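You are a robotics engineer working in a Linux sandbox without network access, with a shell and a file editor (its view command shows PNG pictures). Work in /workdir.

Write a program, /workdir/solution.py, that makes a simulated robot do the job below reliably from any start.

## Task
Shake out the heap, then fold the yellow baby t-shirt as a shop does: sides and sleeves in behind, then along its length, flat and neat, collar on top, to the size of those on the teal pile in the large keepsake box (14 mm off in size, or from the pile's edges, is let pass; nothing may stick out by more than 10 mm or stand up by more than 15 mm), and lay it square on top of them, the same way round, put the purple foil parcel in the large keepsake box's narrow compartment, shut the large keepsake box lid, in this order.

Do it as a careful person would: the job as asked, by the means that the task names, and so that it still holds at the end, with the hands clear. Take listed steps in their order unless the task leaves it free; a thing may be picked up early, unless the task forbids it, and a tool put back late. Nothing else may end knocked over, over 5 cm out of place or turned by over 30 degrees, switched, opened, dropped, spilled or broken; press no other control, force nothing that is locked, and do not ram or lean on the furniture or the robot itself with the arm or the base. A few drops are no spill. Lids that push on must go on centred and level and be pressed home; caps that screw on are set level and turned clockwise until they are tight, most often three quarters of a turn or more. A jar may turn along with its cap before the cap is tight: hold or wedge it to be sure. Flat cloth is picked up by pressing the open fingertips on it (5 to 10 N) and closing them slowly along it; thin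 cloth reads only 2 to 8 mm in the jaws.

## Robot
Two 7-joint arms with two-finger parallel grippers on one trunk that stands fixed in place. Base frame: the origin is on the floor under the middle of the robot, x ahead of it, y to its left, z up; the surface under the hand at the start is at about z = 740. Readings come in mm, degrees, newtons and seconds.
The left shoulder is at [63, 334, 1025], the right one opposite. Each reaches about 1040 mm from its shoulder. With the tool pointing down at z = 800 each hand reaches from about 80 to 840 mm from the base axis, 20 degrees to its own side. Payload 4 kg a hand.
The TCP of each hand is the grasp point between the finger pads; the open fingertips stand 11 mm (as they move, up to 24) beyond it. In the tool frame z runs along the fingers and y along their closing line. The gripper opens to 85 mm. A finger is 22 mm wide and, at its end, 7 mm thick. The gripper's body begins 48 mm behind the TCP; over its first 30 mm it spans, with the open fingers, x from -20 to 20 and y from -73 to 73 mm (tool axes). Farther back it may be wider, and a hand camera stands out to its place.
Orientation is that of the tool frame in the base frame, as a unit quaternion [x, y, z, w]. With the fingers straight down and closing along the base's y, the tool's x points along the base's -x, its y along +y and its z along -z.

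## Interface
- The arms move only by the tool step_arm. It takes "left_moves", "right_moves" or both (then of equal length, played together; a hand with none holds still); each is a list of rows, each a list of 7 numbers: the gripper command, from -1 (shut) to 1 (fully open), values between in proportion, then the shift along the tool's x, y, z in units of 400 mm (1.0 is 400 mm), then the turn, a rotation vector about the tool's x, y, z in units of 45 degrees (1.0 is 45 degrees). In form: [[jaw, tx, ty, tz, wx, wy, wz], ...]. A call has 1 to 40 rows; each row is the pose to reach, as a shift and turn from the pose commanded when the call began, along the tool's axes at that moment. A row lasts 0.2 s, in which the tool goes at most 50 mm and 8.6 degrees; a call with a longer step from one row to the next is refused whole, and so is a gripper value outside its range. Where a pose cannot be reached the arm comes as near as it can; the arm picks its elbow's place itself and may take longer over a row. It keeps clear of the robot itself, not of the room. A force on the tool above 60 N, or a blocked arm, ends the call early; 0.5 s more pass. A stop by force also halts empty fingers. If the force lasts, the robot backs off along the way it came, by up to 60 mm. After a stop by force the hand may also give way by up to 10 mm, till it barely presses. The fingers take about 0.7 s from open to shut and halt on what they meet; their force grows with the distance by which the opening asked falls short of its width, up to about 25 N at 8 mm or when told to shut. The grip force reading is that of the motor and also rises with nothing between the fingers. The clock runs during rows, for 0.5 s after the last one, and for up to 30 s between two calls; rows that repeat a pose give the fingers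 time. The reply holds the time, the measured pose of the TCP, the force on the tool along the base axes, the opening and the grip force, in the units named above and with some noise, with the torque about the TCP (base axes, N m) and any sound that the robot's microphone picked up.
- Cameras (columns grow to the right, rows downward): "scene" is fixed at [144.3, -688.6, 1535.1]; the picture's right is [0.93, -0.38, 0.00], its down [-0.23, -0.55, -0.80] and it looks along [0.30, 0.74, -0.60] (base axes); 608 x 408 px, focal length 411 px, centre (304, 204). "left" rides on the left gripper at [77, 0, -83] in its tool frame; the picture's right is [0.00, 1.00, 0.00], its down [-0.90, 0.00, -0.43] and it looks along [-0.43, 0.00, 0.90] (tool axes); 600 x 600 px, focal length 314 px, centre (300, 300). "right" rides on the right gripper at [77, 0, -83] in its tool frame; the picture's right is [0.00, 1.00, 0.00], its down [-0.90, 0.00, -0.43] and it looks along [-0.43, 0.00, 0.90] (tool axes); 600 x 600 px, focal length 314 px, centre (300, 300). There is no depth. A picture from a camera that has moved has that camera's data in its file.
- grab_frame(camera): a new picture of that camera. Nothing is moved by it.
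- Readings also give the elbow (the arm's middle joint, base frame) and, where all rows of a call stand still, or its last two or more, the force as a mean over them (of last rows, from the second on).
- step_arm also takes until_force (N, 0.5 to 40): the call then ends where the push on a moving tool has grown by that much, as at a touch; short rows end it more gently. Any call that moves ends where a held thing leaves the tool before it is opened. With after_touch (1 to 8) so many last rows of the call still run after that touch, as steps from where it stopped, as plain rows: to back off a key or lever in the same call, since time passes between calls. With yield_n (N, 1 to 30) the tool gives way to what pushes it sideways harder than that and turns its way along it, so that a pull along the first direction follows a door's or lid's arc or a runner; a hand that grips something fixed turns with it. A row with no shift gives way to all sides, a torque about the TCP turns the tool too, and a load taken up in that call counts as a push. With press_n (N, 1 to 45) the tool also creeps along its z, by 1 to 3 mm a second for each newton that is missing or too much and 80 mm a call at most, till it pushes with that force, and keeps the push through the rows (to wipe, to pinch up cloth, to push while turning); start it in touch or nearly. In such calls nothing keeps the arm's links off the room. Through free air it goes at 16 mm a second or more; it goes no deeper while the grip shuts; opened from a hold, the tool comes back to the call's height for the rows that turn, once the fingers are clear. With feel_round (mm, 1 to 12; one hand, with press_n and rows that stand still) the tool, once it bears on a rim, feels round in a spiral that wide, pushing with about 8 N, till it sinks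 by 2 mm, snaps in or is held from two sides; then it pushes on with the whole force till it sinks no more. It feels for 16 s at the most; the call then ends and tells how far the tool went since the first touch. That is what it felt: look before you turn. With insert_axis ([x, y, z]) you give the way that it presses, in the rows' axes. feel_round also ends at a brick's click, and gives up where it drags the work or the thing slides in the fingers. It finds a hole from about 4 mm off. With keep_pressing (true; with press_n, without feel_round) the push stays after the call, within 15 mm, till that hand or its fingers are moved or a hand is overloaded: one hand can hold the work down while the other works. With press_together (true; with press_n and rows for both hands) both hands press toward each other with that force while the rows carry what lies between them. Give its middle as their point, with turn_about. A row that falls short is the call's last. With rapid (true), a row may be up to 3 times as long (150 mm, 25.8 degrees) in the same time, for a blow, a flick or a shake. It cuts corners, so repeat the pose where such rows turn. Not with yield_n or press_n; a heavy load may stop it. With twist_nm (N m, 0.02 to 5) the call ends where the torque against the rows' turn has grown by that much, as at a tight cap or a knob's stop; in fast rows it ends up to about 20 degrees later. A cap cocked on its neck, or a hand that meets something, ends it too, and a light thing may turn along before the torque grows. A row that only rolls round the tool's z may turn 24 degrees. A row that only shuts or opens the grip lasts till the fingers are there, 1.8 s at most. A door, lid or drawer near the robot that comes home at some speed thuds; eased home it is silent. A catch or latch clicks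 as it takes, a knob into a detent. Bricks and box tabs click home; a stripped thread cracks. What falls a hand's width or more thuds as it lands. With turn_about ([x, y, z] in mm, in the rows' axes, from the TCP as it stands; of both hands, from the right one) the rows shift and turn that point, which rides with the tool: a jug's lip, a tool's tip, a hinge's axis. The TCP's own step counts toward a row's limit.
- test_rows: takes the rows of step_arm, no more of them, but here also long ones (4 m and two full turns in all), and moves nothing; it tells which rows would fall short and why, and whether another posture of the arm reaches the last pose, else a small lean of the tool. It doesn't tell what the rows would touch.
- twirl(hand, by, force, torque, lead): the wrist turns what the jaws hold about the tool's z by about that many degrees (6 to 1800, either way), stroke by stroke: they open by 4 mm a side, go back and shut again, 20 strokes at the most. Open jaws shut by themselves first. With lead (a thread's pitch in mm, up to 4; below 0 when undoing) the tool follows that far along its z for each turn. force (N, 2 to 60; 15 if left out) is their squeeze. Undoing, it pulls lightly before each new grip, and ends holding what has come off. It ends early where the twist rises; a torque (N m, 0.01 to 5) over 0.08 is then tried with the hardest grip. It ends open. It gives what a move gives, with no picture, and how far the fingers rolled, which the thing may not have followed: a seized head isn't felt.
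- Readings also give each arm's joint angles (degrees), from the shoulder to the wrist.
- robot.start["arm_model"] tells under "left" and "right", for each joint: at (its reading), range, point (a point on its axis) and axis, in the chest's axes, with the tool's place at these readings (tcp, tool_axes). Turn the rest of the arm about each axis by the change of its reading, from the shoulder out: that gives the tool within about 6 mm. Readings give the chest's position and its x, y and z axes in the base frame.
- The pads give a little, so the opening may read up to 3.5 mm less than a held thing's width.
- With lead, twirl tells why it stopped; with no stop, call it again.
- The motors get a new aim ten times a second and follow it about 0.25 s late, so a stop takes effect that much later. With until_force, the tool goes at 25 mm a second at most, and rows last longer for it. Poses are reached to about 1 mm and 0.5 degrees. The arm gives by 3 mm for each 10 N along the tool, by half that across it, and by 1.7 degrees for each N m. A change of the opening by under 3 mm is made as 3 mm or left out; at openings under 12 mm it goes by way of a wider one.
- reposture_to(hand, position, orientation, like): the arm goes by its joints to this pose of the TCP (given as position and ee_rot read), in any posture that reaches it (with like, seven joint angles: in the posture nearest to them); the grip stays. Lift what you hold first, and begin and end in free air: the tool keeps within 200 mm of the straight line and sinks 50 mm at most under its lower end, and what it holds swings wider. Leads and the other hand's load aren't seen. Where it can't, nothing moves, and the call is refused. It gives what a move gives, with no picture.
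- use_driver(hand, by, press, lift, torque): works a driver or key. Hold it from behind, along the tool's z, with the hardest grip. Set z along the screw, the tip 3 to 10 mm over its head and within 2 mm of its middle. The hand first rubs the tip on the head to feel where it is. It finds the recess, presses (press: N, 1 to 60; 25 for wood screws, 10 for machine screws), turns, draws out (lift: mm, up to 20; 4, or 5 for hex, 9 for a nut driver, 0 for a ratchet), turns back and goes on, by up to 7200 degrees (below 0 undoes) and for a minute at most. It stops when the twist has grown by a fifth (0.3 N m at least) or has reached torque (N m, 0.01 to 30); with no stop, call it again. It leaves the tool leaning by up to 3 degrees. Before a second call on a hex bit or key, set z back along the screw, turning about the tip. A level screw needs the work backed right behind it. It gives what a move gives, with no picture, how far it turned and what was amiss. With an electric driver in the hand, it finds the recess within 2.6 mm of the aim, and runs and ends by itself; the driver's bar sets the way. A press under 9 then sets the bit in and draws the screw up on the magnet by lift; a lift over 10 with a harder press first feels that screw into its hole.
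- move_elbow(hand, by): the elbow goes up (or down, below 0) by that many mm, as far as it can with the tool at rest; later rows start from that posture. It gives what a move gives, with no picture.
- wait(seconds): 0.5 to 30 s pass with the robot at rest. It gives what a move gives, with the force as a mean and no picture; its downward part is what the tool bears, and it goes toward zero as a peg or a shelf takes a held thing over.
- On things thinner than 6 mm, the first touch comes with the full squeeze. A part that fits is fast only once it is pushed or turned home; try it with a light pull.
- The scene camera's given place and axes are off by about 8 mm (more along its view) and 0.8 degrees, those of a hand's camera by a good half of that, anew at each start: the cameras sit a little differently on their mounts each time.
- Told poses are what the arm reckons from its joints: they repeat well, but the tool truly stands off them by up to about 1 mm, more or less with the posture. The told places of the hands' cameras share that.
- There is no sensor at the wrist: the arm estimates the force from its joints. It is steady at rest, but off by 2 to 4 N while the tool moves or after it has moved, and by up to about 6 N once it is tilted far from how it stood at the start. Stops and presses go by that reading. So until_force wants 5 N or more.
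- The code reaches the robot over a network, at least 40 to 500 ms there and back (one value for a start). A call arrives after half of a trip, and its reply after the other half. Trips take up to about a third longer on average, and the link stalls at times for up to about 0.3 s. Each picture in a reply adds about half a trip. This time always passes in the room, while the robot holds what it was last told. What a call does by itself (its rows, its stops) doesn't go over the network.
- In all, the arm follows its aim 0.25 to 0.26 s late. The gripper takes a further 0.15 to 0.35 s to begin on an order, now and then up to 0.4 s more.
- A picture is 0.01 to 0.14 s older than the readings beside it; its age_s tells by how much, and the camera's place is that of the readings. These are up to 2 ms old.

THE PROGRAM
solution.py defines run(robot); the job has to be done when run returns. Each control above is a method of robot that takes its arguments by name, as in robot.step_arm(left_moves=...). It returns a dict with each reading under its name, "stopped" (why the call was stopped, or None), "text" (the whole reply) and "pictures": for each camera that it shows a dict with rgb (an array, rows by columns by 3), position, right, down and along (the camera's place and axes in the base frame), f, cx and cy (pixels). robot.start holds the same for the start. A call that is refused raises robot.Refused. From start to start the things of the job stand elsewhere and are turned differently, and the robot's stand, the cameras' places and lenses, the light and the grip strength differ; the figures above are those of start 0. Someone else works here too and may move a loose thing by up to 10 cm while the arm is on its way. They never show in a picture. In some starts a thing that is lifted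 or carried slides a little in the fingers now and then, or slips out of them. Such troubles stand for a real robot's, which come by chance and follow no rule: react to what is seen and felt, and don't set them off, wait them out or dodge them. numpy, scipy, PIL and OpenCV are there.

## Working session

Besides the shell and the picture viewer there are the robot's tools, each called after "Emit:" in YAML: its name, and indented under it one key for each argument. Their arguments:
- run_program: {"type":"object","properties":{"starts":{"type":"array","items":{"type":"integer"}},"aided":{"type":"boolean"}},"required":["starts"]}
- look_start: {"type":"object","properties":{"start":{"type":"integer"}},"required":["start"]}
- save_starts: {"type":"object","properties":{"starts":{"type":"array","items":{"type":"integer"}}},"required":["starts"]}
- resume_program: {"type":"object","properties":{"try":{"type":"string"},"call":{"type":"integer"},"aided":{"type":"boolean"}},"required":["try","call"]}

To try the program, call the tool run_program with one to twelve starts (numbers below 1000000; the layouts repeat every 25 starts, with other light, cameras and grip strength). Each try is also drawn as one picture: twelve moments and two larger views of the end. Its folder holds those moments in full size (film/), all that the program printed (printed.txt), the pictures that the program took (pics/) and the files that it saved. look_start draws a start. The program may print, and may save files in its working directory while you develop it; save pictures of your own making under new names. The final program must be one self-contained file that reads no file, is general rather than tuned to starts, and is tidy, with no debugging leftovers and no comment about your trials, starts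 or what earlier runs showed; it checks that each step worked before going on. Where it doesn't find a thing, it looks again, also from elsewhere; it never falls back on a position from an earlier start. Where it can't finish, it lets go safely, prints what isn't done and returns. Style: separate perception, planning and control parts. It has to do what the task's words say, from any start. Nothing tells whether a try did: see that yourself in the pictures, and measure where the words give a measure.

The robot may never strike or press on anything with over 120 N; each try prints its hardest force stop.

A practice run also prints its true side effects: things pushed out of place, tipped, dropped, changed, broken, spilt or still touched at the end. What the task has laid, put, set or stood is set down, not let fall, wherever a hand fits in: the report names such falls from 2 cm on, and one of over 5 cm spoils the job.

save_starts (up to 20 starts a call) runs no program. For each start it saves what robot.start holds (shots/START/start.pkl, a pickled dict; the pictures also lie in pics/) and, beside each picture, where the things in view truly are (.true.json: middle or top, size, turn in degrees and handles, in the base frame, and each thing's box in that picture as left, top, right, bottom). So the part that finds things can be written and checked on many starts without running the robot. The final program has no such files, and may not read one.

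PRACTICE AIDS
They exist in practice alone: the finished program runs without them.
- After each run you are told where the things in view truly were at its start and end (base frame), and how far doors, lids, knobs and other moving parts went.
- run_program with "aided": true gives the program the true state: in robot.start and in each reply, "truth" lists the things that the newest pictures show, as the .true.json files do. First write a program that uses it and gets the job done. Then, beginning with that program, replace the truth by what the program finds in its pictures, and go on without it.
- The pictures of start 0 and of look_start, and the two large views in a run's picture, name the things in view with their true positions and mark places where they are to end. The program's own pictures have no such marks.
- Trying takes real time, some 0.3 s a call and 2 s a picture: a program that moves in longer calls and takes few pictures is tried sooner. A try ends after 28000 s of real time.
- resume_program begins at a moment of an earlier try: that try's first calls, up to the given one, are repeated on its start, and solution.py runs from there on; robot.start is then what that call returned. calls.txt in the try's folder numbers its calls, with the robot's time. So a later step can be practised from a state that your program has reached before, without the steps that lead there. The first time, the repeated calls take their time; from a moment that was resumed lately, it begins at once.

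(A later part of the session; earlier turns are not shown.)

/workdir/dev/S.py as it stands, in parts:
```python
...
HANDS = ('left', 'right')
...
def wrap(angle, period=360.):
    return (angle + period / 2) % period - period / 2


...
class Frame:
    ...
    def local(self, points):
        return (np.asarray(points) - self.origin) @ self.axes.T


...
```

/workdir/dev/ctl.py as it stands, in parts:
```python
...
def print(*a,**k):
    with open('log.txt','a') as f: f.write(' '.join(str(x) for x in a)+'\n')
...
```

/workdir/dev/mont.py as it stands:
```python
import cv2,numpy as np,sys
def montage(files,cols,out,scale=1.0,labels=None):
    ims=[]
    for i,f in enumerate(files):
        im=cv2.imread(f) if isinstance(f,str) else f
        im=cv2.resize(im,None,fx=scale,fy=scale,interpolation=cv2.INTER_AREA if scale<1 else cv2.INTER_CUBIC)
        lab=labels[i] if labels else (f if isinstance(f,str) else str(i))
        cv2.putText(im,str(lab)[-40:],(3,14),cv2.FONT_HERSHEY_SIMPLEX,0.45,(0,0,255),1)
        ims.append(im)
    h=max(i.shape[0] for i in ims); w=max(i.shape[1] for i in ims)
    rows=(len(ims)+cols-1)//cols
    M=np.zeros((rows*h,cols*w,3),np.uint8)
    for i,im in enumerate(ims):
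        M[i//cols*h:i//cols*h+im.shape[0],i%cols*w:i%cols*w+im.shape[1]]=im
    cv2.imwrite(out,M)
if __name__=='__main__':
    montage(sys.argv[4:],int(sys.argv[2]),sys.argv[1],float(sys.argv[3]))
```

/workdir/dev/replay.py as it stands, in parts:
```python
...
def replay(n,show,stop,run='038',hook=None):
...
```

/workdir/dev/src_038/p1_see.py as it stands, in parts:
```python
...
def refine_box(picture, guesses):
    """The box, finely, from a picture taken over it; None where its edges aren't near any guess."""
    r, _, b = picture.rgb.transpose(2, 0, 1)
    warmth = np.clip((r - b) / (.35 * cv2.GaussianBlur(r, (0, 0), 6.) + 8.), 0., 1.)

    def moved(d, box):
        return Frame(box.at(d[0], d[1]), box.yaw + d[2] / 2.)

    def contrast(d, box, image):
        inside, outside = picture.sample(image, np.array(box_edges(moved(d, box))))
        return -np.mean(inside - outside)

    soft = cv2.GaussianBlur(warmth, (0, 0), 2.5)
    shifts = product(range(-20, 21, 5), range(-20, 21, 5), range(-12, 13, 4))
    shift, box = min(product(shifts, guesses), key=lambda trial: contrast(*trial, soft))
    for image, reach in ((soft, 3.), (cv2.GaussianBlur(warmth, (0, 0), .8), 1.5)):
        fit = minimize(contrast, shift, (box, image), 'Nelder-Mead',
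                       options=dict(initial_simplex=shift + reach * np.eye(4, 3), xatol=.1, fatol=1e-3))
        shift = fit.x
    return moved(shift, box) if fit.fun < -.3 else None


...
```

View /workdir/view/a.png

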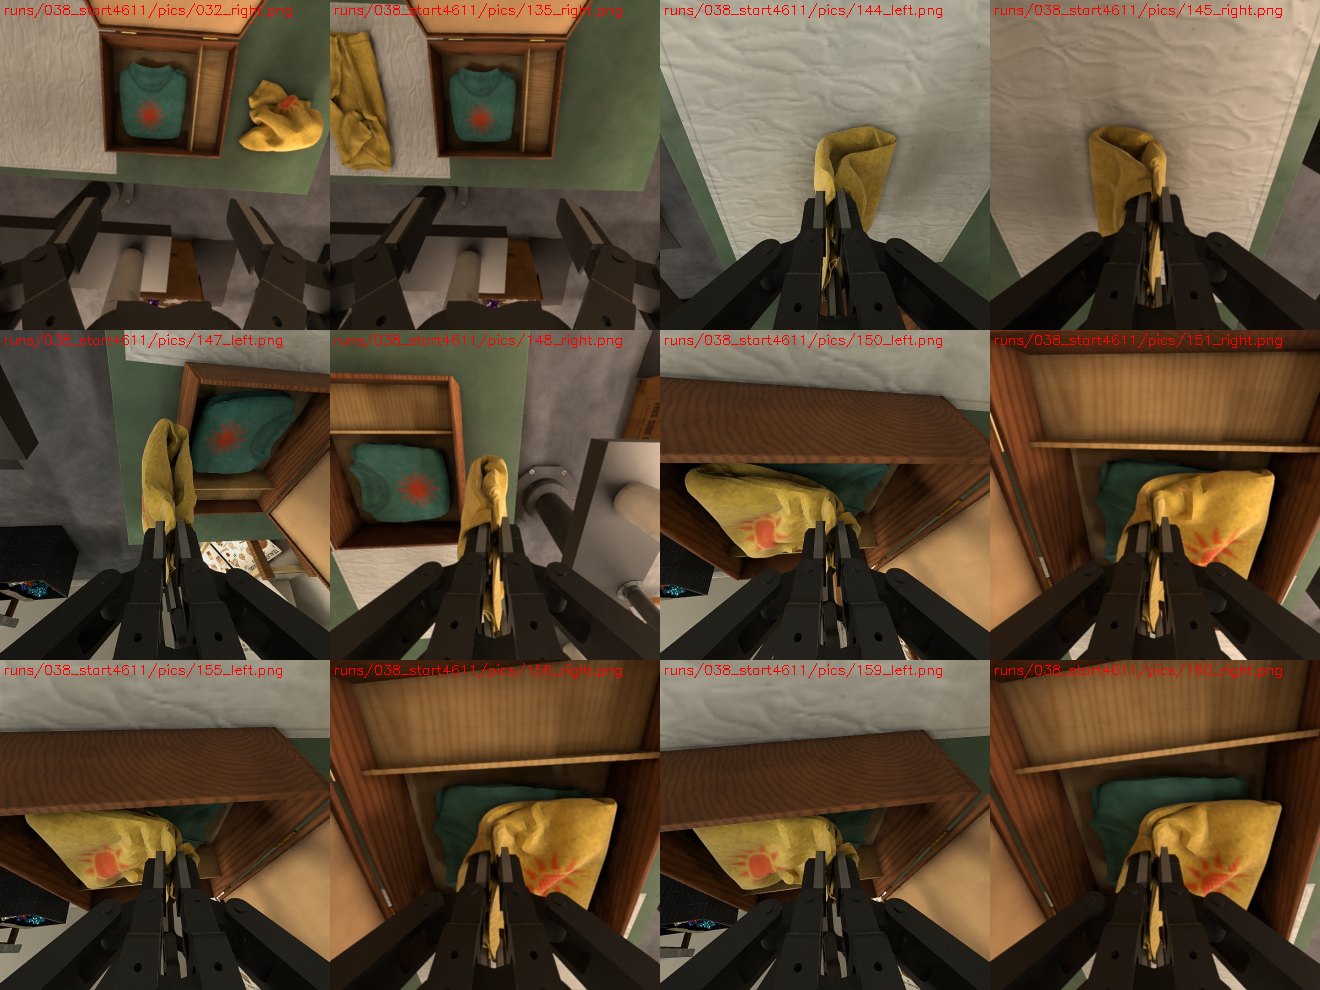

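```bash
cd /workdir/dev; sed -i 's/if fit.fun < -.3 else None/if fit.fun < -.27 else None/' ../src/p1_see.py; cat > t101.py <<'E'
from replay import *
REC=[]
def hook(J,R):
    oh=S.held_shirt_frame
    def h(p,pile,held):
        r=oh(p,pile,held); print('   HELD',r and (pile.local(r.origin)[:2],round(wrap(r.yaw-pile.yaw),1)),'cams',[pile.local(x.place) for x in p],flush=True)
        REC.append((p,pile,held,J.box)); pickle.dump([([(x.raw,J.hands.mount[k]) for x,k in zip(a,HANDS)],(b.origin,b.yaw),c,(d.origin,d.yaw)) for a,b,c,d in REC],open('/tmp/held_%s.pkl'%sys.argv[1],'wb')); return r
    S.held_shirt_frame=h
n,a,b=map(int,sys.argv[1:4]); replay(n,range(a,b+1),b,hook=hook)
E
(timeout 250 python3 t101.py 4617 108 150 > /tmp/r17.txt 2>&1 &); timeout 250 python3 t101.py 4611 106 134; sleep 3; cat /tmp/r17.txt
```

```text
lane [343. -43. 740.] 0.0 bounds [ 343. 1147. -864.  795.] box [ 579. -411.  740.] 1.1246793980476935
106   3.0 step send<inspect<box_view [2.4] l p[ 397.  230. 1184.] q[ 23.  -0.   5.  82.   3.  91. -38.] r p[ 505. -412. 1131.] q[-10.  13.   3.  76.  -2.  83.  14.]
107   0.1 grab inspect<box_view<measure_box 135_right.png off 1
108   6.3 step take_cloth<take_hem<fold_onto_pile [3.4] l p[725.  16. 823.] q[  21.   70.    3.   28.  -14.   78. -111.] r p[722. -92. 824.] q[  19.   67.    4.   32.   -6.   79. -107.]
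109   8.5 step take_cloth<take_hem<fold_onto_pile [3.6] l p[725.  16. 770.] q[  21.   73.    3.   31.  -14.   72. -110.] r p[722. -92. 769.] q[  19.   70.    3.   36.   -6.   73. -106.]
110   3.7 step carry_cloth<fold_onto_pile<stack_shirt [4.0] l p[450.  10. 776.] q[  37.   44.    1.   98.   -9.   36. -121.] r p[452. -94. 776.] q[  33.   41.    2.  103.   -1.   36. -120.]
111   7.9 step gather_shoulders<fold_onto_pile<stack_shirt [7.4] l p[438.  10. 772.] q[  52.   40.    7.  115.   37.   10. -174.] r p[439. -94. 771.] q[  48.   38.   10.  122.   45.   10. -174.]
112    real move_elbow
113   1.8 step carry_cloth<gather_shoulders<fold_onto_pile [2.0] l p[508.  11. 859.] q[  27.   39.  -14.   90.   12.   45. -137.] r p[509. -93. 859.] q[  21.   36.  -14.   95.   17.   46. -134.]
114   0.1 grab gather_shoulders<fold_onto_pile<stack_shirt 144_left.png off 1
115   0.2 grab gather_shoulders<fold_onto_pile<stack_shirt 145_right.png off 3
116   5.4 step carry_cloth<fold_onto_pile<stack_shirt [4.8] l p[ 413. -320. 1011.] q[  59.   47.    2.   47.   -9.   64. -151.] r p[ 419. -431. 1013.] q[-12.  14.   3.  97.   1.  73. -74.]
117   0.1 grab <genexpr><fold_onto_pile<stack_shirt 147_left.png off 2
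118   0.3 grab <genexpr><fold_onto_pile<stack_shirt 148_right.png off 1
119   4.3 step carry_cloth<lay_squarely<fold_onto_pile [4.2] l p[ 586. -316.  861.] q[  44.   68.   -8.   33.   -7.   54. -138.] r p[ 590. -429.  864.] q[ -4.  38.  12.  87. -10.  51. -70.]
120   0.2 grab lay_squarely<fold_onto_pile<stack_shirt 150_left.png off 2
121   0.2 grab lay_squarely<fold_onto_pile<stack_shirt 151_right.png off 2
   HELD (array([ -1., -12.]), np.float64(5.3)) cams [array([ -5., 167., 109.]), array([   6., -126.,  161.])]
122   3.5 step carry_cloth<lay_squarely<fold_onto_pile [2.8] l p[ 419. -297. 1011.] q[  57.   44.    2.   51.  -12.   63. -143.] r p[ 416. -409. 1013.] q[ -9.  13.   3.  99.   1.  73. -82.]
123   5.1 step carry_cloth<lay_squarely<fold_onto_pile [4.4] l p[ 592. -306.  861.] q[  44.   67.   -2.   33.  -17.   56. -129.] r p[ 587. -419.  864.] q[ -4.  38.  10.  88.  -8.  51. -77.]
124   0.2 grab lay_squarely<fold_onto_pile<stack_shirt 155_left.png off 1
125   0.2 grab lay_squarely<fold_onto_pile<stack_shirt 156_right.png off 2
   HELD (array([ -1., -11.]), np.float64(3.3)) cams [array([  6., 177., 107.]), array([  -3., -117.,  162.])]
126   3.4 step carry_cloth<lay_squarely<fold_onto_pile [2.8] l p[ 425. -281. 1011.] q[  55.   43.    2.   54.  -14.   63. -137.] r p[ 416. -392. 1013.] q[ -7.  12.   3.  99.   0.  73. -87.]
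127   6.1 step carry_cloth<lay_squarely<fold_onto_pile [4.6] l p[ 596. -298.  861.] q[  42.   67.   -4.   33.  -15.   56. -126.] r p[ 586. -411.  864.] q[ -8.  38.   2.  89.  -1.  50. -87.]
128   0.2 grab lay_squarely<fold_onto_pile<stack_shirt 159_left.png off 1
129   0.2 grab lay_squarely<fold_onto_pile<stack_shirt 160_right.png off 2
   HELD (array([-2., -6.]), np.float64(1.1)) cams [array([ 16., 184., 108.]), array([  -8., -107.,  161.])]
130   3.4 step carry_cloth<lay_squarely<fold_onto_pile [2.8] l p[ 428. -273. 1011.] q[  54.   43.    2.   55.  -15.   63. -135.] r p[ 418. -384. 1013.] q[ -6.  12.   3.  99.   0.  73. -89.]
131   3.7 step carry_cloth<lay_squarely<fold_onto_pile [3.6] l p[ 613. -301.  822.] q[  53.   70.    4.   33.    5.   51. -147.] r p[ 599. -407.  823.] q[ -7.  35.   2. 111.  -6.   9. -83.]
132   5.7 step fold_onto_pile<stack_shirt [5.2] l p[ 645. -300.  914.] q[  50.   76.   21.    2.  -14.   75. -142.] r p[ 632. -407.  915.] q[ -6.  29.   2. 100.  -2.  27. -88.][(84, 'fold_onto_pile<stack_shirt', {'reach': ('left', 14, array([ 660., -300.,  829.]), array([  49.,   83.,    6.,    2.,    1.,   68., -142.])), 'room': 2})]
133   1.2 step send<smooth_collar<fold_onto_pile [3.8] l p[ 397.  230. 1184.] q[ 23.  -0.   4.  82.   3.  91. -38.] r p[ 604. -378.  892.] q[  -6.   34.    2.   90.   -6.   46. -158.]
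DIVERGED ['133', '352.9', 's', 'wait']
lane [292. 154. 740.] 0.0 bounds [ 292. 1108. -708.  933.] box [ 500. -245.  740.] -20.593320540968715
74   2.6 grab inspect<shirt_outline<fold_side 103_left.png off 1
DIVERGED ['74', '204.3', 's', 'step_arm']
```

```bash
cd /workdir/dev; cat ev.py | head -20; cat logs.py | head -70; cat tail.py | head -90; ls -d ../runs/*_start* | awk -F_start '$2%25==14' | tr '\n' ' '
```

```text
import sys,glob,re
k=int(sys.argv[1]); pat=sys.argv[2] if len(sys.argv)>2 else '.'; only=sys.argv[3:]
for d in sorted(glob.glob(f'/workdir/runs/{k:03d}_start*')):
    n=d.split('start')[1]
    if only and n not in only: continue
    print('==',n); last=0
    for l in open(d+'/log.txt'):
        m=re.match(r'(\d+) ',l)
        if m: last=int(m.group(1))
        if (l.startswith('   #') or 'SETBACK' in l or 'STOP' in l and 'feel_table' not in l or 'REFUSED' in l or l.startswith('FAILED')) and re.search(pat,l):
            print(' ',last,re.sub(r'\.0\b','',re.sub(r' +',' ',l.strip().lstrip('# ')))[:260])

def _wrap(owner, name, after):
    old = getattr(owner, name) if isinstance(owner, type) else globals()[name]
    def new(*a, **k):
        try: r = old(*a, **k)
        except Setback as e:
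            log('   #', name, 'raised', e); raise
        try: log('   #', name, after(r, *a, **k))
        except Exception as e: log('   # logfail', name, repr(e))
        return r
    if isinstance(owner, type): setattr(owner, name, new)
    else: globals()[name] = new
def _r(x): return np.round(np.asarray(x, float), 1).tolist()
_wrap(Stack, '__init__', lambda r, s, *a: ('bounds', _r(s.bounds), 'top', _r(s.top), 'level', _r(s.level), {k: _r(v) for k, v in s.errors.items()}))
def _flat(r, s, fp, hem, width):
    return 'flaw %.2f width %.0f depth %.0f sleeves' % (s.flaw, width, hem.local(fp.rim)[:, 0].max()), [_r(extreme(fp, s.frame, 0., side, (30., 200.))) for side in (1, -1)], 'area', fp.area
_wrap(FlatShirt, '__init__', _flat)
_wrap(None, 'find_hem', lambda r, fp: (r and (_r(r[0].origin), _r(r[0].yaw), _r(r[1])), 'area', fp.area, 'print', fp.print_area))
_wrap(None, 'nearest_cloth', lambda r, p, strip, v: (_r(r), _r(v)))
_wrap(None, 'hanging_tips', lambda r, p, grip: [_r(t - grip) for t in r])
_wrap(None, 'plan_last_fold', lambda r, p, strip, pile, hem_u, half: ({h: _r(hem_u[h]) for h in HANDS}, 'half', _r(half), 'strip', _r(strip.origin), _r(strip.yaw), {h: _r(r[h][[0, 2, 3, -1], 3:]) for h in HANDS}))
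_wrap(None, 'pile_moved', lambda r, *a, **k: r)
_wrap(None, 'parcel_in_slot', lambda r, *a: r)
_wrap(None, 'lid_is_shut', lambda r, *a: r)
_wrap(Job, 'turn_over', lambda r, s, frame, *a: _r(a))
_wrap(Job, 'stroke_in', lambda r, s, frame, *a: _r(a))
_wrap(None, 'strip_frame', lambda r, fp, *a: ([_r(reach_across(fp, r, side, np.arange(30., 341., 30.))) for side in (1, -1)]))
for _n in ('lay_by_ends', 'lay_by_hem', 'lay_by_shoulders', 'fold_onto_pile', 'take_shirt_back', 'move_parcel', 'fold_side', 'measure_box'):
    _wrap(Job, _n, lambda r, *a, **k: 'done')
_wrap(Job, 'stack_shirt', lambda r, *a: (print('stack', r), r)[1])
def tell(job, label):
    T = REC[-1]['truth']; t = T.get('yellow baby t-shirt'); L = lambda a: job.pile.local(np.array(a)).round().astype(int).tolist()
    if t: log('   # T', label, 'corners', L(t['corners']), 'own', L(t['own_corners']), 'neck', L(t['neck']), 'top', round(t['top_z'] - job.pile.origin[2]), 'teal', [L(x['centre'])[:2] for x in ALL_TRUTH if x['name'].startswith('folded teal')])
def snap(job, label, cams=('right',)):
    for c in cams: job.hands.look(c)
    tell(job, label)
_old_unpinch = Hands.unpinch
def _unpinch(self, onward):
    job = self.robot.job; snap(job, 'laid', HANDS); _old_unpinch(self, onward); snap(job, 'released')
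Hands.unpinch = _unpinch
_old_ms = Job.measure_stack
def _ms(self):
    try: return _old_ms(self)
    finally: tell(self, 'stack')
Job.measure_stack = _ms

_old_gs = Job.gather_shoulders
def _gs(self, strip, runs):
    try: return _old_gs(self, strip, runs)
    finally: tell(self, 'lift')
Job.gather_shoulders = _gs


# ---------------------------------------------------------------- dev only
import os, re, sys, time, pickle, traceback
np.set_printoptions(precision=1, suppress=True, linewidth=250)
START = int(re.search(r'start(\d+)', os.getcwd()).group(1))
REC = []; ALL_TRUTH = []
def log(*a):
    with open('log.txt', 'a') as f: f.write(' '.join(str(x) for x in a) + '\n')
def where():
    f = sys._getframe(); names = []
    while f:
        if isinstance(f.f_locals.get('self'), Job) and f.f_code.co_name[0] != '<': names.append(f.f_code.co_name)
        f = f.f_back
    return names
class Proxy:
    def __init__(s, r): s.r = r; s.start = r.start; s.Refused = r.Refused; s.n = 0; s.t0 = time.time(); s.job = None; s.t = 0
    def __getattr__(s, name):
        def call(**k):
            s.n += 1; w = where()
            try: r = getattr(s.r, name)(**k)
            except s.Refused as e:
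                log(s.n, 'REFUSED', name, w, e); s.n -= 1; raise
            head = '%d [%.0f|%.0f] %s' % (s.n, r.get('t', s.t), time.time() - s.t0, '<'.join(w[:3])); J = s.job
            if name == 'grab_frame':
                T = {t['name']: t for t in r.get('truth', [])}; c = k['camera']; ALL_TRUTH[:] = r.get('truth', [])
                import copy
                REC.append(dict(n=s.n, cam=c, where=w, truth=T, mount=J.hands.mount[c].copy(),
                                state={a: (lambda v: (v.origin, v.yaw) if isinstance(v, Frame) else v)(getattr(J, a)) for a in ('table', 'bounds', 'box', 'pile', 'parcel', 'shirt', 'lane')},
                                pose=dict(J.hands.pose)))
                pickle.dump(REC, open('rec.pkl', 'wb')); log(head, 'PIC', c)
            else:
                s.t = r['t']; out = []
                for h in HANDS:
                    if h + '_moves' in k or k.get('hand') == h or name == 'wait':
                        R = Rotation.from_quat(r[h + '_ee_rot']).as_matrix(); x = pose_of(np.array(r[h + '_position']) + TIP * R[:, 2], R)
                        e = np.array(r[h + '_elbow']) - J.planner.arms[h].links(x, R)[0]
                        out.append('%s%s F%s w%.1f el%.0f q%s g%.1f' % (h[0], x, np.array(r[h + '_ft_force']), r[h + '_gripper_width'], length(e), np.array(r[h + '_joint angles']).round().astype(int), r[h + '_grip_force']))
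                notes = [l for l in r['text'].split('\n') if re.search('reach|sound|short|left the|heard|clear of', l)]
                log(head, name[:4], len(k.get('left_moves', k.get('right_moves', []))), *out, 'STOP ' + str(r['stopped']) if r['stopped'] else '', *['!! ' + l for l in notes])
            return r
        return call
def run(robot):
    P = Proxy(robot); job = P.job = Job(P)
    for step in variant(job):
        try: getattr(job, step)()
        except Exception as e:
            log('FAILED', step, traceback.format_exc()); print('FAILED', step, repr(e)[:100])
            if step == 'survey': return
            try:
                job.hands.set_jaws(HANDS, 60.); job.hands.follow({h: [shifted(job.hands.pose[h], 60 * UP)] for h in HANDS}); job.furnish()
            except Exception: pass

_old_put = Job.put_down_cloth
def _put(self):
    log('SETBACK', repr(sys.exc_info()[1])[:160], [x.name for x in traceback.extract_tb(sys.exc_info()[2])] if sys.exc_info()[2] else ''); return _old_put(self)
Job.put_down_cloth = _put
../runs/011_start2014 ../runs/023_start4014 ../runs/027_start4114 ../runs/034_start4214 ../runs/035_start4314 ../runs/036_start4414 ../runs/037_start4514 ../runs/038_start4614 
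```

```bash
cd /workdir; ls runs/038_start4614/film; python3 dev/mont.py view/a.png 3 0.72 $(ls runs/038_start4614/film/* | sort -V | sed -n 2,10p)
```

```text
00_0s.png
01_59s.png
02_115s.png
03_190s.png
04_310s.png
05_485s.png
06_678s.png
07_886s.png
08_1095s.png
09_1353s.png
10_1669s.png
11_1970s.png
```

View /workdir/view/a.png

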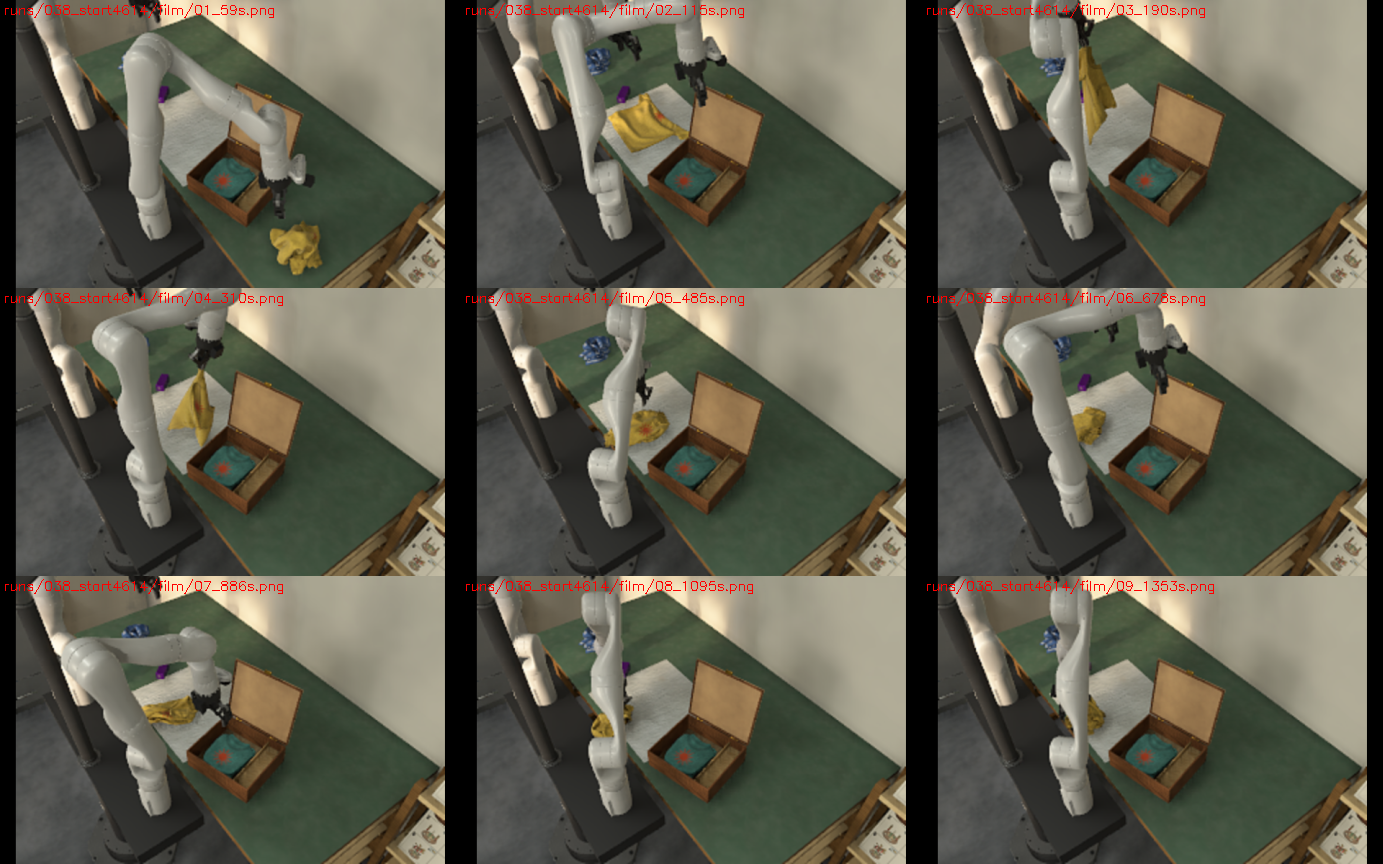

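```bash
cd /workdir/runs; for d in 037_start4514 036_start4414 035_start4314; do echo == $d; grep -n "shake_and_lay\|take_edge" $d/log.txt | head -16 | sed 's/  */ /g' | cut -c1-420; done; echo; grep -h "STOP\|SETBACK\|!!" 0{23,27,34,35,36,37}_start*14/log.txt | grep -v "feel_table\|set_down_parcel" | sed 's/  */ /g' | cut -c1-620 | head -20
```

```text
== 037_start4514
47:41 [98|457] carry_cloth<shake_and_lay<lay_by_ends step 13 l[ 315.8 179.9 1149.4 -82.2 2.6 -17.9] F[ 1.8 -0.6 -0.1] w2.4 el31 q[-14 -9 -20 94 -21 91 76] g39.5 r[ 362. -144.6 1149.9 98.1 -2.4 17.9] F[-0.4 1.5 1. ] w4.1 el50 q[-45 7 -67 83 -11 90 76] g6.7 
48:42 [104|515] shake_and_lay<lay_by_ends<spread_shirt step 8 l[ 266.8 172.5 1148.9 -82.2 2.5 -17.9] F[ 1.8 -0.7 0.5] w2.4 el61 q[-13 -16 -18 98 -23 93 76] g39.9 r[ 312.8 -151.3 1150.2 98. -2.5 17.8] F[-1.2 1.5 -0.5] w4.1 el39 q[-46 -7 -53 89 -23 95 90] g7.6 
49:43 [108|562] carry_cloth<shake_and_lay<lay_by_ends step 18 l[491.5 203.4 751. -82.2 2.5 -17.9] F[ 2.9 -0.8 0.1] w2.4 el72 q[-10 42 -20 112 -11 24 88] g39.3 r[ 537.7 -119.7 752.1 98.3 1. -11.1] F[0.3 0.6 1.9] w4.1 el201 q[-123 -63 -122 83 -44 63 104] g7.5 
50:44 [111|582] shake_and_lay<lay_by_ends<spread_shirt step 7 l[504.8 205. 811.8 -82.2 2.7 -17.9] F[0.9 0.7 0.3] w38.4 el63 q[-11 36 -20 107 -11 35 86] g0.2 r[ 550.2 -116.9 812.6 98.3 1.2 -10.9] F[-0.5 0.6 1.7] w38.1 el194 q[-123 -59 -119 78 -40 70 102] g0.1 
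62:52 [123|599] take_cloth<take_edge<lay_by_edge move 0 r[ 399.8 -331.3 1159.9 -19.7 8.3 0.1] F[ 0.6 -0.2 0.9] w85.2 el82 q[-93 -11 -74 83 -13 92 -3] g0.1 
63:53 [126|601] take_cloth<take_edge<lay_by_edge step 14 l[301.3 168.9 799.4 -94.7 0.2 0.1] F[0.6 0.7 0.6] w38.1 el40 q[ 20 23 -17 132 15 26 45] g0.1 r[283.2 -48. 799.5 85.9 0.3 4.5] F[-0.8 2.3 2.3] w38.1 el122 q[-102 -32 -136 124 -43 38 83] g0.0 
64:54 [136|677] take_cloth<take_edge<lay_by_edge step 13 l[302.6 169.3 743.7 -94.8 0.3 -0. ] F[2.3 1.7 1.4] w3.6 el31 q[ 27 32 -9 135 21 14 40] g40.1 r[284.8 -47.5 744.9 85.5 0.7 5. ] F[-1.3 -0.1 1.1] w2.4 el107 q[-110 -38 -146 127 -56 28 95] g40.2 
65:55 [139|701] carry_cloth<shake_and_lay<lay_by_edge step 11 l[ 323.4 125.3 1129.1 -82.1 -0.1 -0.1] F[ 0.9 1. -1. ] w3.6 el8 q[ 20 3 -19 84 1 93 43] g39.4 r[ 354.3 -90.9 1129.8 97.9 -0.7 4.9] F[-0.8 1.9 0.5] w2.4 el67 q[-105 -12 -124 78 -15 94 77] g39.7 
66:56 [144|738] shake_and_lay<lay_by_edge<lay_by_hem step 8 l[ 274.1 118.4 1129.6 -82.1 0.1 -0.2] F[ 0.8 1.1 -0.3] w3.6 el6 q[ 22 -1 -21 88 -1 93 39] g39.6 r[ 303.8 -96.8 1130.8 97.9 -0.8 5.1] F[-0.1 0.6 0.4] w2.4 el30 q[ -89 -4 -120 85 -8 91 66] g39.3 
67:57 [149|782] carry_cloth<shake_and_lay<lay_by_edge step 18 l[529.3 153.5 747.1 -82.1 1.5 -10. ] F[ 1. -0.6 1.8] w3.6 el29 q[ 10 44 -7 100 -8 32 74] g40.0 r[558.9 -60.9 747.3 98.4 -0.4 3.9] F[-0.6 0.7 2.2] w2.4 el132 q[-135 -57 -140 81 -44 58 105] g40.3 
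68:58 [151|798] shake_and_lay<lay_by_edge<lay_by_hem step 7 l[572.9 159.8 807.6 -82.1 1.6 -9.9] F[1. 0.6 0.6] w23.6 el26 q[ 8 42 -7 89 -6 46 73] g0.0 r[602.8 -54.8 807. 98.4 -0.4 3.9] F[0. 1.8 0.1] w23.6 el120 q[-138 -56 -138 67 -41 70 100] g0.0 
== 036_start4414
47:41 [107|364] carry_cloth<shake_and_lay<lay_by_ends step 13 l[ 309.2 185.6 1149.4 -81.9 2.6 -17.9] F[ 0.2 1.8 -1.6] w2.3 el38 q[-18 -11 -21 95 -22 92 78] g25.8 r[ 356.5 -152.1 1150.3 98. -2.7 17.7] F[ 1.3 -2. -0.8] w3.9 el17 q[-36 4 -52 84 -15 91 81] g4.0 
48:42 [111|424] shake_and_lay<lay_by_ends<spread_shirt step 8 l[ 259.7 178.2 1149.7 -81.9 2.6 -17.9] F[ 0.5 0.1 -1.7] w2.3 el72 q[-17 -18 -19 99 -24 94 78] g25.6 r[ 307. -158.8 1150.7 98. -2.6 17.8] F[ 1.3 -0.1 0.4] w3.9 el60 q[-47 -8 -50 90 -24 96 93] g4.2 
49:43 [112|436] carry_cloth<shake_and_lay<lay_by_ends move 0 l[ 259.7 178.2 1149.7 -81.9 2.6 -17.9] F[ 0.5 0.2 -1.3] w2.3 el72 q[-17 -18 -19 99 -24 94 78] g25.8 
50:44 [117|484] carry_cloth<shake_and_lay<lay_by_ends step 18 l[484.5 209.2 751.2 -81.9 2.6 -17.9] F[-0.7 1.8 -0.7] w2.3 el75 q[-12 42 -21 113 -10 24 88] g25.6 r[ 530.6 -126.4 751.3 98.3 2. -13.9] F[-1.5 -2.4 1.1] w4.3 el208 q[-121 -63 -121 85 -42 62 102] g4.2 
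51:45 [120|499] shake_and_lay<lay_by_ends<spread_shirt step 7 l[497.4 211.4 811.5 -81.9 2.7 -17.8] F[-0.6 2.8 -2.1] w38.2 el66 q[-13 35 -21 109 -10 34 85] g0.1 r[ 543.7 -125.1 811. 98.3 2.1 -13.7] F[ 0.6 -1.6 -1.5] w38.2 el202 q[-121 -59 -118 80 -38 69 101] g0.1 
62:52 [138|521] take_cloth<take_edge<lay_by_edge step 15 l[272.7 155.7 799.4 -88.8 0. -0.3] F[ 0.5 -0.5 -0.8] w37.8 el46 q[ 23 22 -20 135 17 25 32] g0.0 r[276.5 -66.3 799.3 91.4 -0.1 4.9] F[-1.4 -1.7 0. ] w37.8 el59 q[ 30 26 -22 127 15 25 28] g0.0 
63:53 [147|630] take_cloth<take_edge<lay_by_edge step 13 l[272.3 155.7 743.6 -88.7 0.2 0. ] F[ 0.9 -0.4 -1.3] w3.5 el31 q[ 33 31 -9 138 25 12 24] g25.7 r[277.5 -67. 744.7 91.2 -0.1 5. ] F[-0.5 -0.7 -0.2] w4.3 el50 q[ 36 34 -14 130 20 14 24] g3.5 
64:54 [150|672] carry_cloth<shake_and_lay<lay_by_edge step 11 l[ 317.7 127. 1129.6 -82. 0.2 -0.2] F[ 0.3 1.3 -2.4] w3.5 el6 q[ 17 2 -22 84 1 93 43] g25.2 r[ 349.1 -94.5 1129.7 98.1 -0.5 5. ] F[ 0.3 0. -2.5] w4.3 el31 q[ 5 8 -36 80 1 91 58] g2.6 
65:55 [153|706] shake_and_lay<lay_by_edge<lay_by_hem step 8 l[ 267.9 119.8 1129.9 -81.9 0. -0.2] F[-0.4 0.4 -2.8] w3.5 el8 q[ 20 -2 -23 89 -1 93 38] g25.6 r[ 298.8 -101. 1129.7 98.1 -0.6 4.9] F[-0.2 0.6 -1.2] w4.3 el6 q[ 4 1 -36 86 -4 90 58] g2.9 
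66:56 [157|760] carry_cloth<shake_and_lay<lay_by_edge step 18 l[522.4 155.4 746.6 -82. 1.2 -10.2] F[-1.4 1.2 -1.3] w3.5 el39 q[ 8 44 -10 101 -5 32 72] g25.6 r[553.9 -65.1 746.6 98.3 -0.5 3.6] F[-0.9 -2.2 -0.1] w4.3 el79 q[ 13 53 -23 82 20 48 57] g2.9 
67:57 [160|784] shake_and_lay<lay_by_edge<lay_by_hem step 7 l[566.3 161.7 806.6 -82. 1.3 -10.2] F[-0.6 1. -2.1] w24.6 el35 q[ 6 42 -10 90 -4 45 71] g0.1 r[597.9 -59.3 807.2 98.2 -0.3 3.6] F[ 1.3 -1.7 -1.3] w24.6 el73 q[ 13 53 -24 69 18 61 61] g0.0 
== 035_start4314
47:41 [106|521] carry_cloth<shake_and_lay<lay_by_ends step 13 l[ 313.5 180.6 1150.6 -81.8 2.8 -17.7] F[ 0.3 -1. -0.6] w2.8 el38 q[-17 -10 -22 94 -21 91 76] g4.7 r[ 360.2 -150.2 1150. 98.3 -2.4 17.9] F[ 0.2 -0.7 0.1] w4.4 el19 q[-33 4 -50 84 -15 91 81] g4.1 
48:42 [109|563] shake_and_lay<lay_by_ends<spread_shirt step 8 l[ 263.7 173.6 1149.9 -82. 2.4 -17.8] F[ 1.5 -1. -1. ] w2.8 el68 q[-16 -17 -20 98 -23 94 76] g4.6 r[ 310.3 -157.5 1150.5 98. -2.5 18.2] F[ 0. 0.4 -0.9] w3.2 el56 q[-48 -8 -52 90 -25 96 92] g41.1 
49:43 [114|624] carry_cloth<shake_and_lay<lay_by_ends step 18 l[487.7 206.5 752.2 -82. 2.3 -17.7] F[ 0.5 -1.1 -0.2] w2.8 el76 q[-12 42 -21 112 -9 24 86] g5.2 r[ 535.9 -123.1 753.2 97.8 2.1 -13. ] F[-1.2 -1. -0.1] w3.2 el208 q[-121 -63 -120 84 -43 62 102] g41.7 
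50:44 [117|647] shake_and_lay<lay_by_ends<spread_shirt step 7 l[501.3 208.3 812.3 -82. 2.3 -17.7] F[ 1.3 -0.4 -0.6] w38.0 el67 q[-12 36 -21 107 -9 35 84] g0.0 r[ 548.9 -122.5 813.4 97.8 2.1 -13. ] F[ 0.3 -0.1 -0.7] w38.0 el201 q[-122 -59 -118 79 -40 70 101] g0.0 
62:52 [129|664] take_cloth<take_edge<lay_by_edge move 0 r[ 399.9 -332.5 1159.6 -19.7 8. -0. ] F[0.7 0. 0. ] w85.2 el93 q[-94 -11 -74 83 -13 92 -2] g0.1 
63:53 [133|669] take_cloth<take_edge<lay_by_edge step 15 l[274.2 148.4 800.1 -88.1 -0.1 0.2] F[ 0.5 -1.6 -0.1] w38.0 el48 q[ 24 22 -20 134 17 27 30] g0.2 r[281.9 -61.4 801.2 92.3 -0.3 10.1] F[ 0.5 -1.1 -0.3] w38.4 el109 q[-110 -28 -138 129 -53 35 105] g0.1 
64:54 [142|754] take_cloth<take_edge<lay_by_edge step 13 l[274.5 148.3 744.5 -87.9 0.2 0.2] F[ 0.3 0.1 -0.4] w2.4 el35 q[ 33 32 -10 137 25 13 22] g42.1 r[283.2 -60.9 746. 92.3 -0.2 10.4] F[ 0.5 -0.3 -0.4] w2.8 el97 q[-119 -36 -149 132 -71 28 123] g41.8 
65: # take_edge ([[274.5, 148.8, 740.2], [282.2, -62.8, 740.2]], {'left': [-82.0, 0.0, 0.0], 'right': [98.0, -1.4, 9.9]}, [2.4, 2.8])
66:55 [145|785] carry_cloth<shake_and_lay<lay_by_edge step 11 l[ 321.9 119.9 1129.9 -82.1 -0.1 0.2] F[-0.2 -0.7 0.2] w2.4 el10 q[ 18 4 -22 83 2 94 42] g41.6 r[ 351.1 -88.3 1130.9 97.7 -1.2 10.2] F[ 0.3 -0.8 -0.3] w2.8 el69 q[-102 -10 -119 81 -19 92 79] g41.6 
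67:56 [150|825] shake_and_lay<lay_by_edge<lay_by_hem step 8 l[ 272.9 113.2 1130.3 -82. -0. 0.2] F[ 0.6 -1.5 -0.5] w2.4 el3 q[ 21 -1 -24 87 0 94 37] g41.4 r[ 301.7 -95.3 1130.5 97.9 -1.2 10.2] F[ 1.1 -0.2 -0.8] w2.8 el15 q[ -90 0 -122 88 -9 88 66] g41.9 
68:57 [154|866] carry_cloth<shake_and_lay<lay_by_edge step 18 l[527. 149.1 747.3 -82.1 1.2 -9.8] F[-0.2 -1.2 0.1] w2.4 el38 q[ 9 44 -10 100 -4 32 70] g42.8 r[557.1 -58.2 748.9 98. 0.2 0.3] F[-1.6 -0.3 2. ] w3.2 el123 q[-134 -56 -142 79 -37 57 98] g42.0 
69:58 [157|884] shake_and_lay<lay_by_edge<lay_by_hem step 7 l[569.5 156. 806.9 -82.1 1.2 -9.8] F[ 1.7 -0.4 -1.8] w24.4 el34 q[ 7 42 -10 89 -3 46 70] g0.0 r[600.2 -52.9 808.6 98. 0.2 0.3] F[-0.4 -0.4 -1.9] w24.0 el112 q[-138 -56 -141 66 -34 69 94] g0.2 
82:66 [168|898] take_cloth<take_edge<lay_by_edge move 0 r[ 399.6 -332.1 1160.2 -19.7 8.2 0.1] F[ 0.6 -0.4 0.3] w84.8 el83 q[-92 -10 -75 83 -12 92 -4] g0.0 
83:67 [171|902] take_cloth<take_edge<lay_by_edge step 12 l[279.6 78.1 800.6 -86.7 0.1 0.1] F[ 0.9 -0.9 -0.5] w38.0 el30 q[ 40 26 -11 125 10 30 28] g0.1 r[290.5 -91.8 800.5 -86.9 0.2 0. ] F[ 0.4 -1.3 -0.6] w37.6 el340 q[-85 -60 -90 124 -65 74 -61] g0.1 
84:68 [180|1010] take_cloth<take_edge<lay_by_edge step 13 l[280.6 76.7 745.8 -86.6 0.3 0. ] F[ 2.5 -0.3 2.4] w4.4 el27 q[ 43 34 -7 127 13 20 25] g7.5 r[290.8 -91.6 744.6 -86.8 0.2 0.3] F[ 0.3 -1.3 -0.3] w4.4 el341 q[-88 -66 -98 127 -75 70 -56] g4.5 
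85: # take_edge ([[280.1, 78.0, 740.2], [290.0, -93.1, 740.2]], {'left': [-82.0, 0.0, 0.0], 'right': [-82.0, 0.0, 0.0]}, [4.4, 4.4])

200 [541|3037] take_shirt_back<stack_shirt step 15 r[ 353. -323.2 790.1 16. 0. -0.1] F[-1.2 0.8 5.5] w40.0 el87 q[ 30 26 37 134 -34 29 51] g0.6 STOP stopped in row 15 (right hand): the force on the tool changed by as much as was asked; the commanded pose now lies on the row's line, as far along as the tool got
SETBACK None 
SETBACK Setback('the shirt was not found') ['stack_shirt', 'spread_shirt', 'shirt_outline', 'search']
249 [627|3312] take_shirt_back<stack_shirt step 34 r[ 320.4 -332.1 797.9 16.2 0. 0. ] F[-0.1 1.4 6.4] w40.4 el76 q[ 29 22 38 139 -31 27 51] g0.3 STOP stopped in row 31 (right hand): the force on the tool changed by as much as was asked; the commanded pose now lies on the row's line, as far along as the tool got
SETBACK None 
184 [423|2344] shut_lid step 10 r[ 281.7 -531.1 860.7 -51.1 63.6 55.8] F[ 4.3 6.1 -2.5] w44.4 el115 q[-110 68 -23 107 -33 77 67] g0.0 !! heard: thud
143 [361|2955] pinch_in_box<take_shirt_back<_tsb step 16 r[ 410. -258.6 792.1 -3.9 10.1 -0.8] F[-1.1 0.9 1.8] w40.3 el17 q[ 22 24 9 132 -3 14 -15] g1.0 STOP stopped in row 15 (right hand): the force on the tool changed by as much as was asked; the commanded pose now lies on the row's line, as far along as the tool got
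170 [432|3781] carry_cloth<shake_and_lay<lay_by_edge step 19 l[ 319.3 103. 1129.9 -81.8 0. -0. ] F[ 1.7 -0.8 0.3] w5.6 el7 q[ 29 5 -13 82 1 93 40] g5.3 r[ 349.1 -69.6 1090.8 -82.2 2.9 2.2] F[-1. 0.3 -0.5] w3.1 el354 q[ 0 56 -122 84 57 118 175] g27.5 !! right hand out of reach, approached as far as the arm can: row 19 (row 19: joint 6, 7 at its end (1 is at the shoulder); short by 38.0 mm and 3.0 degrees)
SETBACK Setback('a move ended early: out of reach') ['spread_shirt', 'new', 'lay_by_shoulders', 'lay_by_edge', 'shake_and_lay', 'carry_cloth', 'carry', 'follow', 'play']
212 [571|4703] carry_cloth<shake_and_lay<lay_by_edge step 18 l[467.4 134.2 782.1 97.9 2.2 -14.6] F[-1.4 1.4 1.4] w3.7 el495 q[ -22 100 -115 111 92 102 175] g27.9 r[506.5 -54.8 774.6 97.9 -0.9 8.1] F[-1.5 1.7 -0.3] w3.7 el24 q[ 32 43 9 93 -21 43 87] g28.0 !! left hand out of reach, approached as far as the arm can: row 16 (row 16: joint 7 at its end (1 is at the shoulder); short by 16.0 mm and 0.0 degrees)
SETBACK Setback('a move ended early: out of reach') ['spread_shirt', 'new', 'lay_by_hem', 'lay_by_edge', 'shake_and_lay', 'carry_cloth', 'carry', 'follow', 'play']
SETBACK Setback('the shirt could not be spread flat') ['stack_shirt', 'spread_shirt']
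181 [480|3032] carry_cloth<shake_and_lay<lay_by_edge step 18 l[ 331.2 106.2 1099.3 -82.3 0.8 -0.4] F[ 0.3 -0.2 -0.1] w3.2 el21 q[ 10 6 -34 87 4 87 39] g41.5 r[ 356.4 -73.4 1099.3 -61.4 -5.3 6.9] F[ 0.9 -0.9 -1.2] w0.0 el20 q[ 51 11 22 82 -13 90 -90] g33.5 STOP stopped in row 18 (right hand): the held thing left the tool; the commanded pose is now the measured one !! stopped in row 18 (right hand): the held thing left the tool; the commanded pose is now the measured one
SETBACK Setback('a move ended early: stopped in row 18 (right hand): the held thing left the tool; the commanded pose is now the measured one') ['spread_shirt', 'new', 'lay_by_hem', 'lay_by_edge', 'shake_and_lay', 'carry_cloth', 'carry', 'follow', 'play']
82 [210|996] send<inspect<shirt_outline step 7 l[ 362.1 31.6 1111. 6.9 8.6 -1.3] F[ 1.3 0.9 -0.2] w85.2 el350 q[ 93 55 128 82 124 -117 -175] g0.1 r[ 399.8 -330.9 1159.6 -20. 7.9 -0.2] F[-0.1 1.7 0.6] w85.2 el3 q[-40 -2 -38 83 -1 90 -18] g0.1 !! left hand out of reach, approached as far as the arm can: row 7 (row 7: joint 6, 7 at its end (1 is at the shoulder); short by 13.0 mm and 2.0 degrees)
123 [337|1811] carry_cloth<lay_squarely<fold_onto_pile step 17 l[ 385.8 -257. 824.4 109.6 31.4 -20.4] F[ 1.8 -2.2 0.9] w4.4 el119 q[ 94 49 37 96 -14 12 -172] g39.7 r[ 420. -355.7 818.6 -73.8 16.7 7.3] F[-1.1 2.1 2. ] w6.8 el8 q[ -9 20 7 136 -54 17 -7] g34.3 !! left hand out of reach, approached as far as the arm can: row 12 (row 12: the arm would meet the robot's body; short by 9.0 mm and 1.0 degrees)
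SETBACK Setback('a move ended early: out of reach') ['stack_shirt', 'new', 'fold_onto_pile', 'lay_squarely', 'carry_cloth', 'carry', 'follow', 'play']
126 [342|1866] put_down_cloth<_put<stack_shirt move 0 l[ 385.7 -256.9 824.4 109.6 31.4 -20.4] F[ 1.6 -1.5 0.9] w4.4 el119 q[ 94 49 37 96 -14 12 -172] g39.7 !! left hand out of reach, approached as far as the arm can: row 1
128 [345|1911] put_down_cloth<_put<stack_shirt move 0 l[ 385.7 -256.9 824.3 109.5 31.4 -20.5] F[ 1.1 -1.6 1.5] w4.4 el119 q[ 94 49 37 96 -14 12 -172] g39.9 !! left hand out of reach, approached as far as the arm can: row 1
129 [346|1925] put_down_cloth<_put<stack_shirt move 0 l[ 385.7 -256.9 824.3 109.5 31.4 -20.5] F[ 1.1 -1.7 1.5] w4.4 el119 q[ 94 49 37 96 -14 12 -172] g39.8 !! left hand out of reach, approached as far as the arm can: row 1
```

```bash
cd /workdir; python3 dev/mont.py view/a.png 6 0.38 $(ls runs/038_start4614/pics/*left.png | grep -v 000_ | sort -V | sed -n 9,32p)
```

```text
(no output)
```

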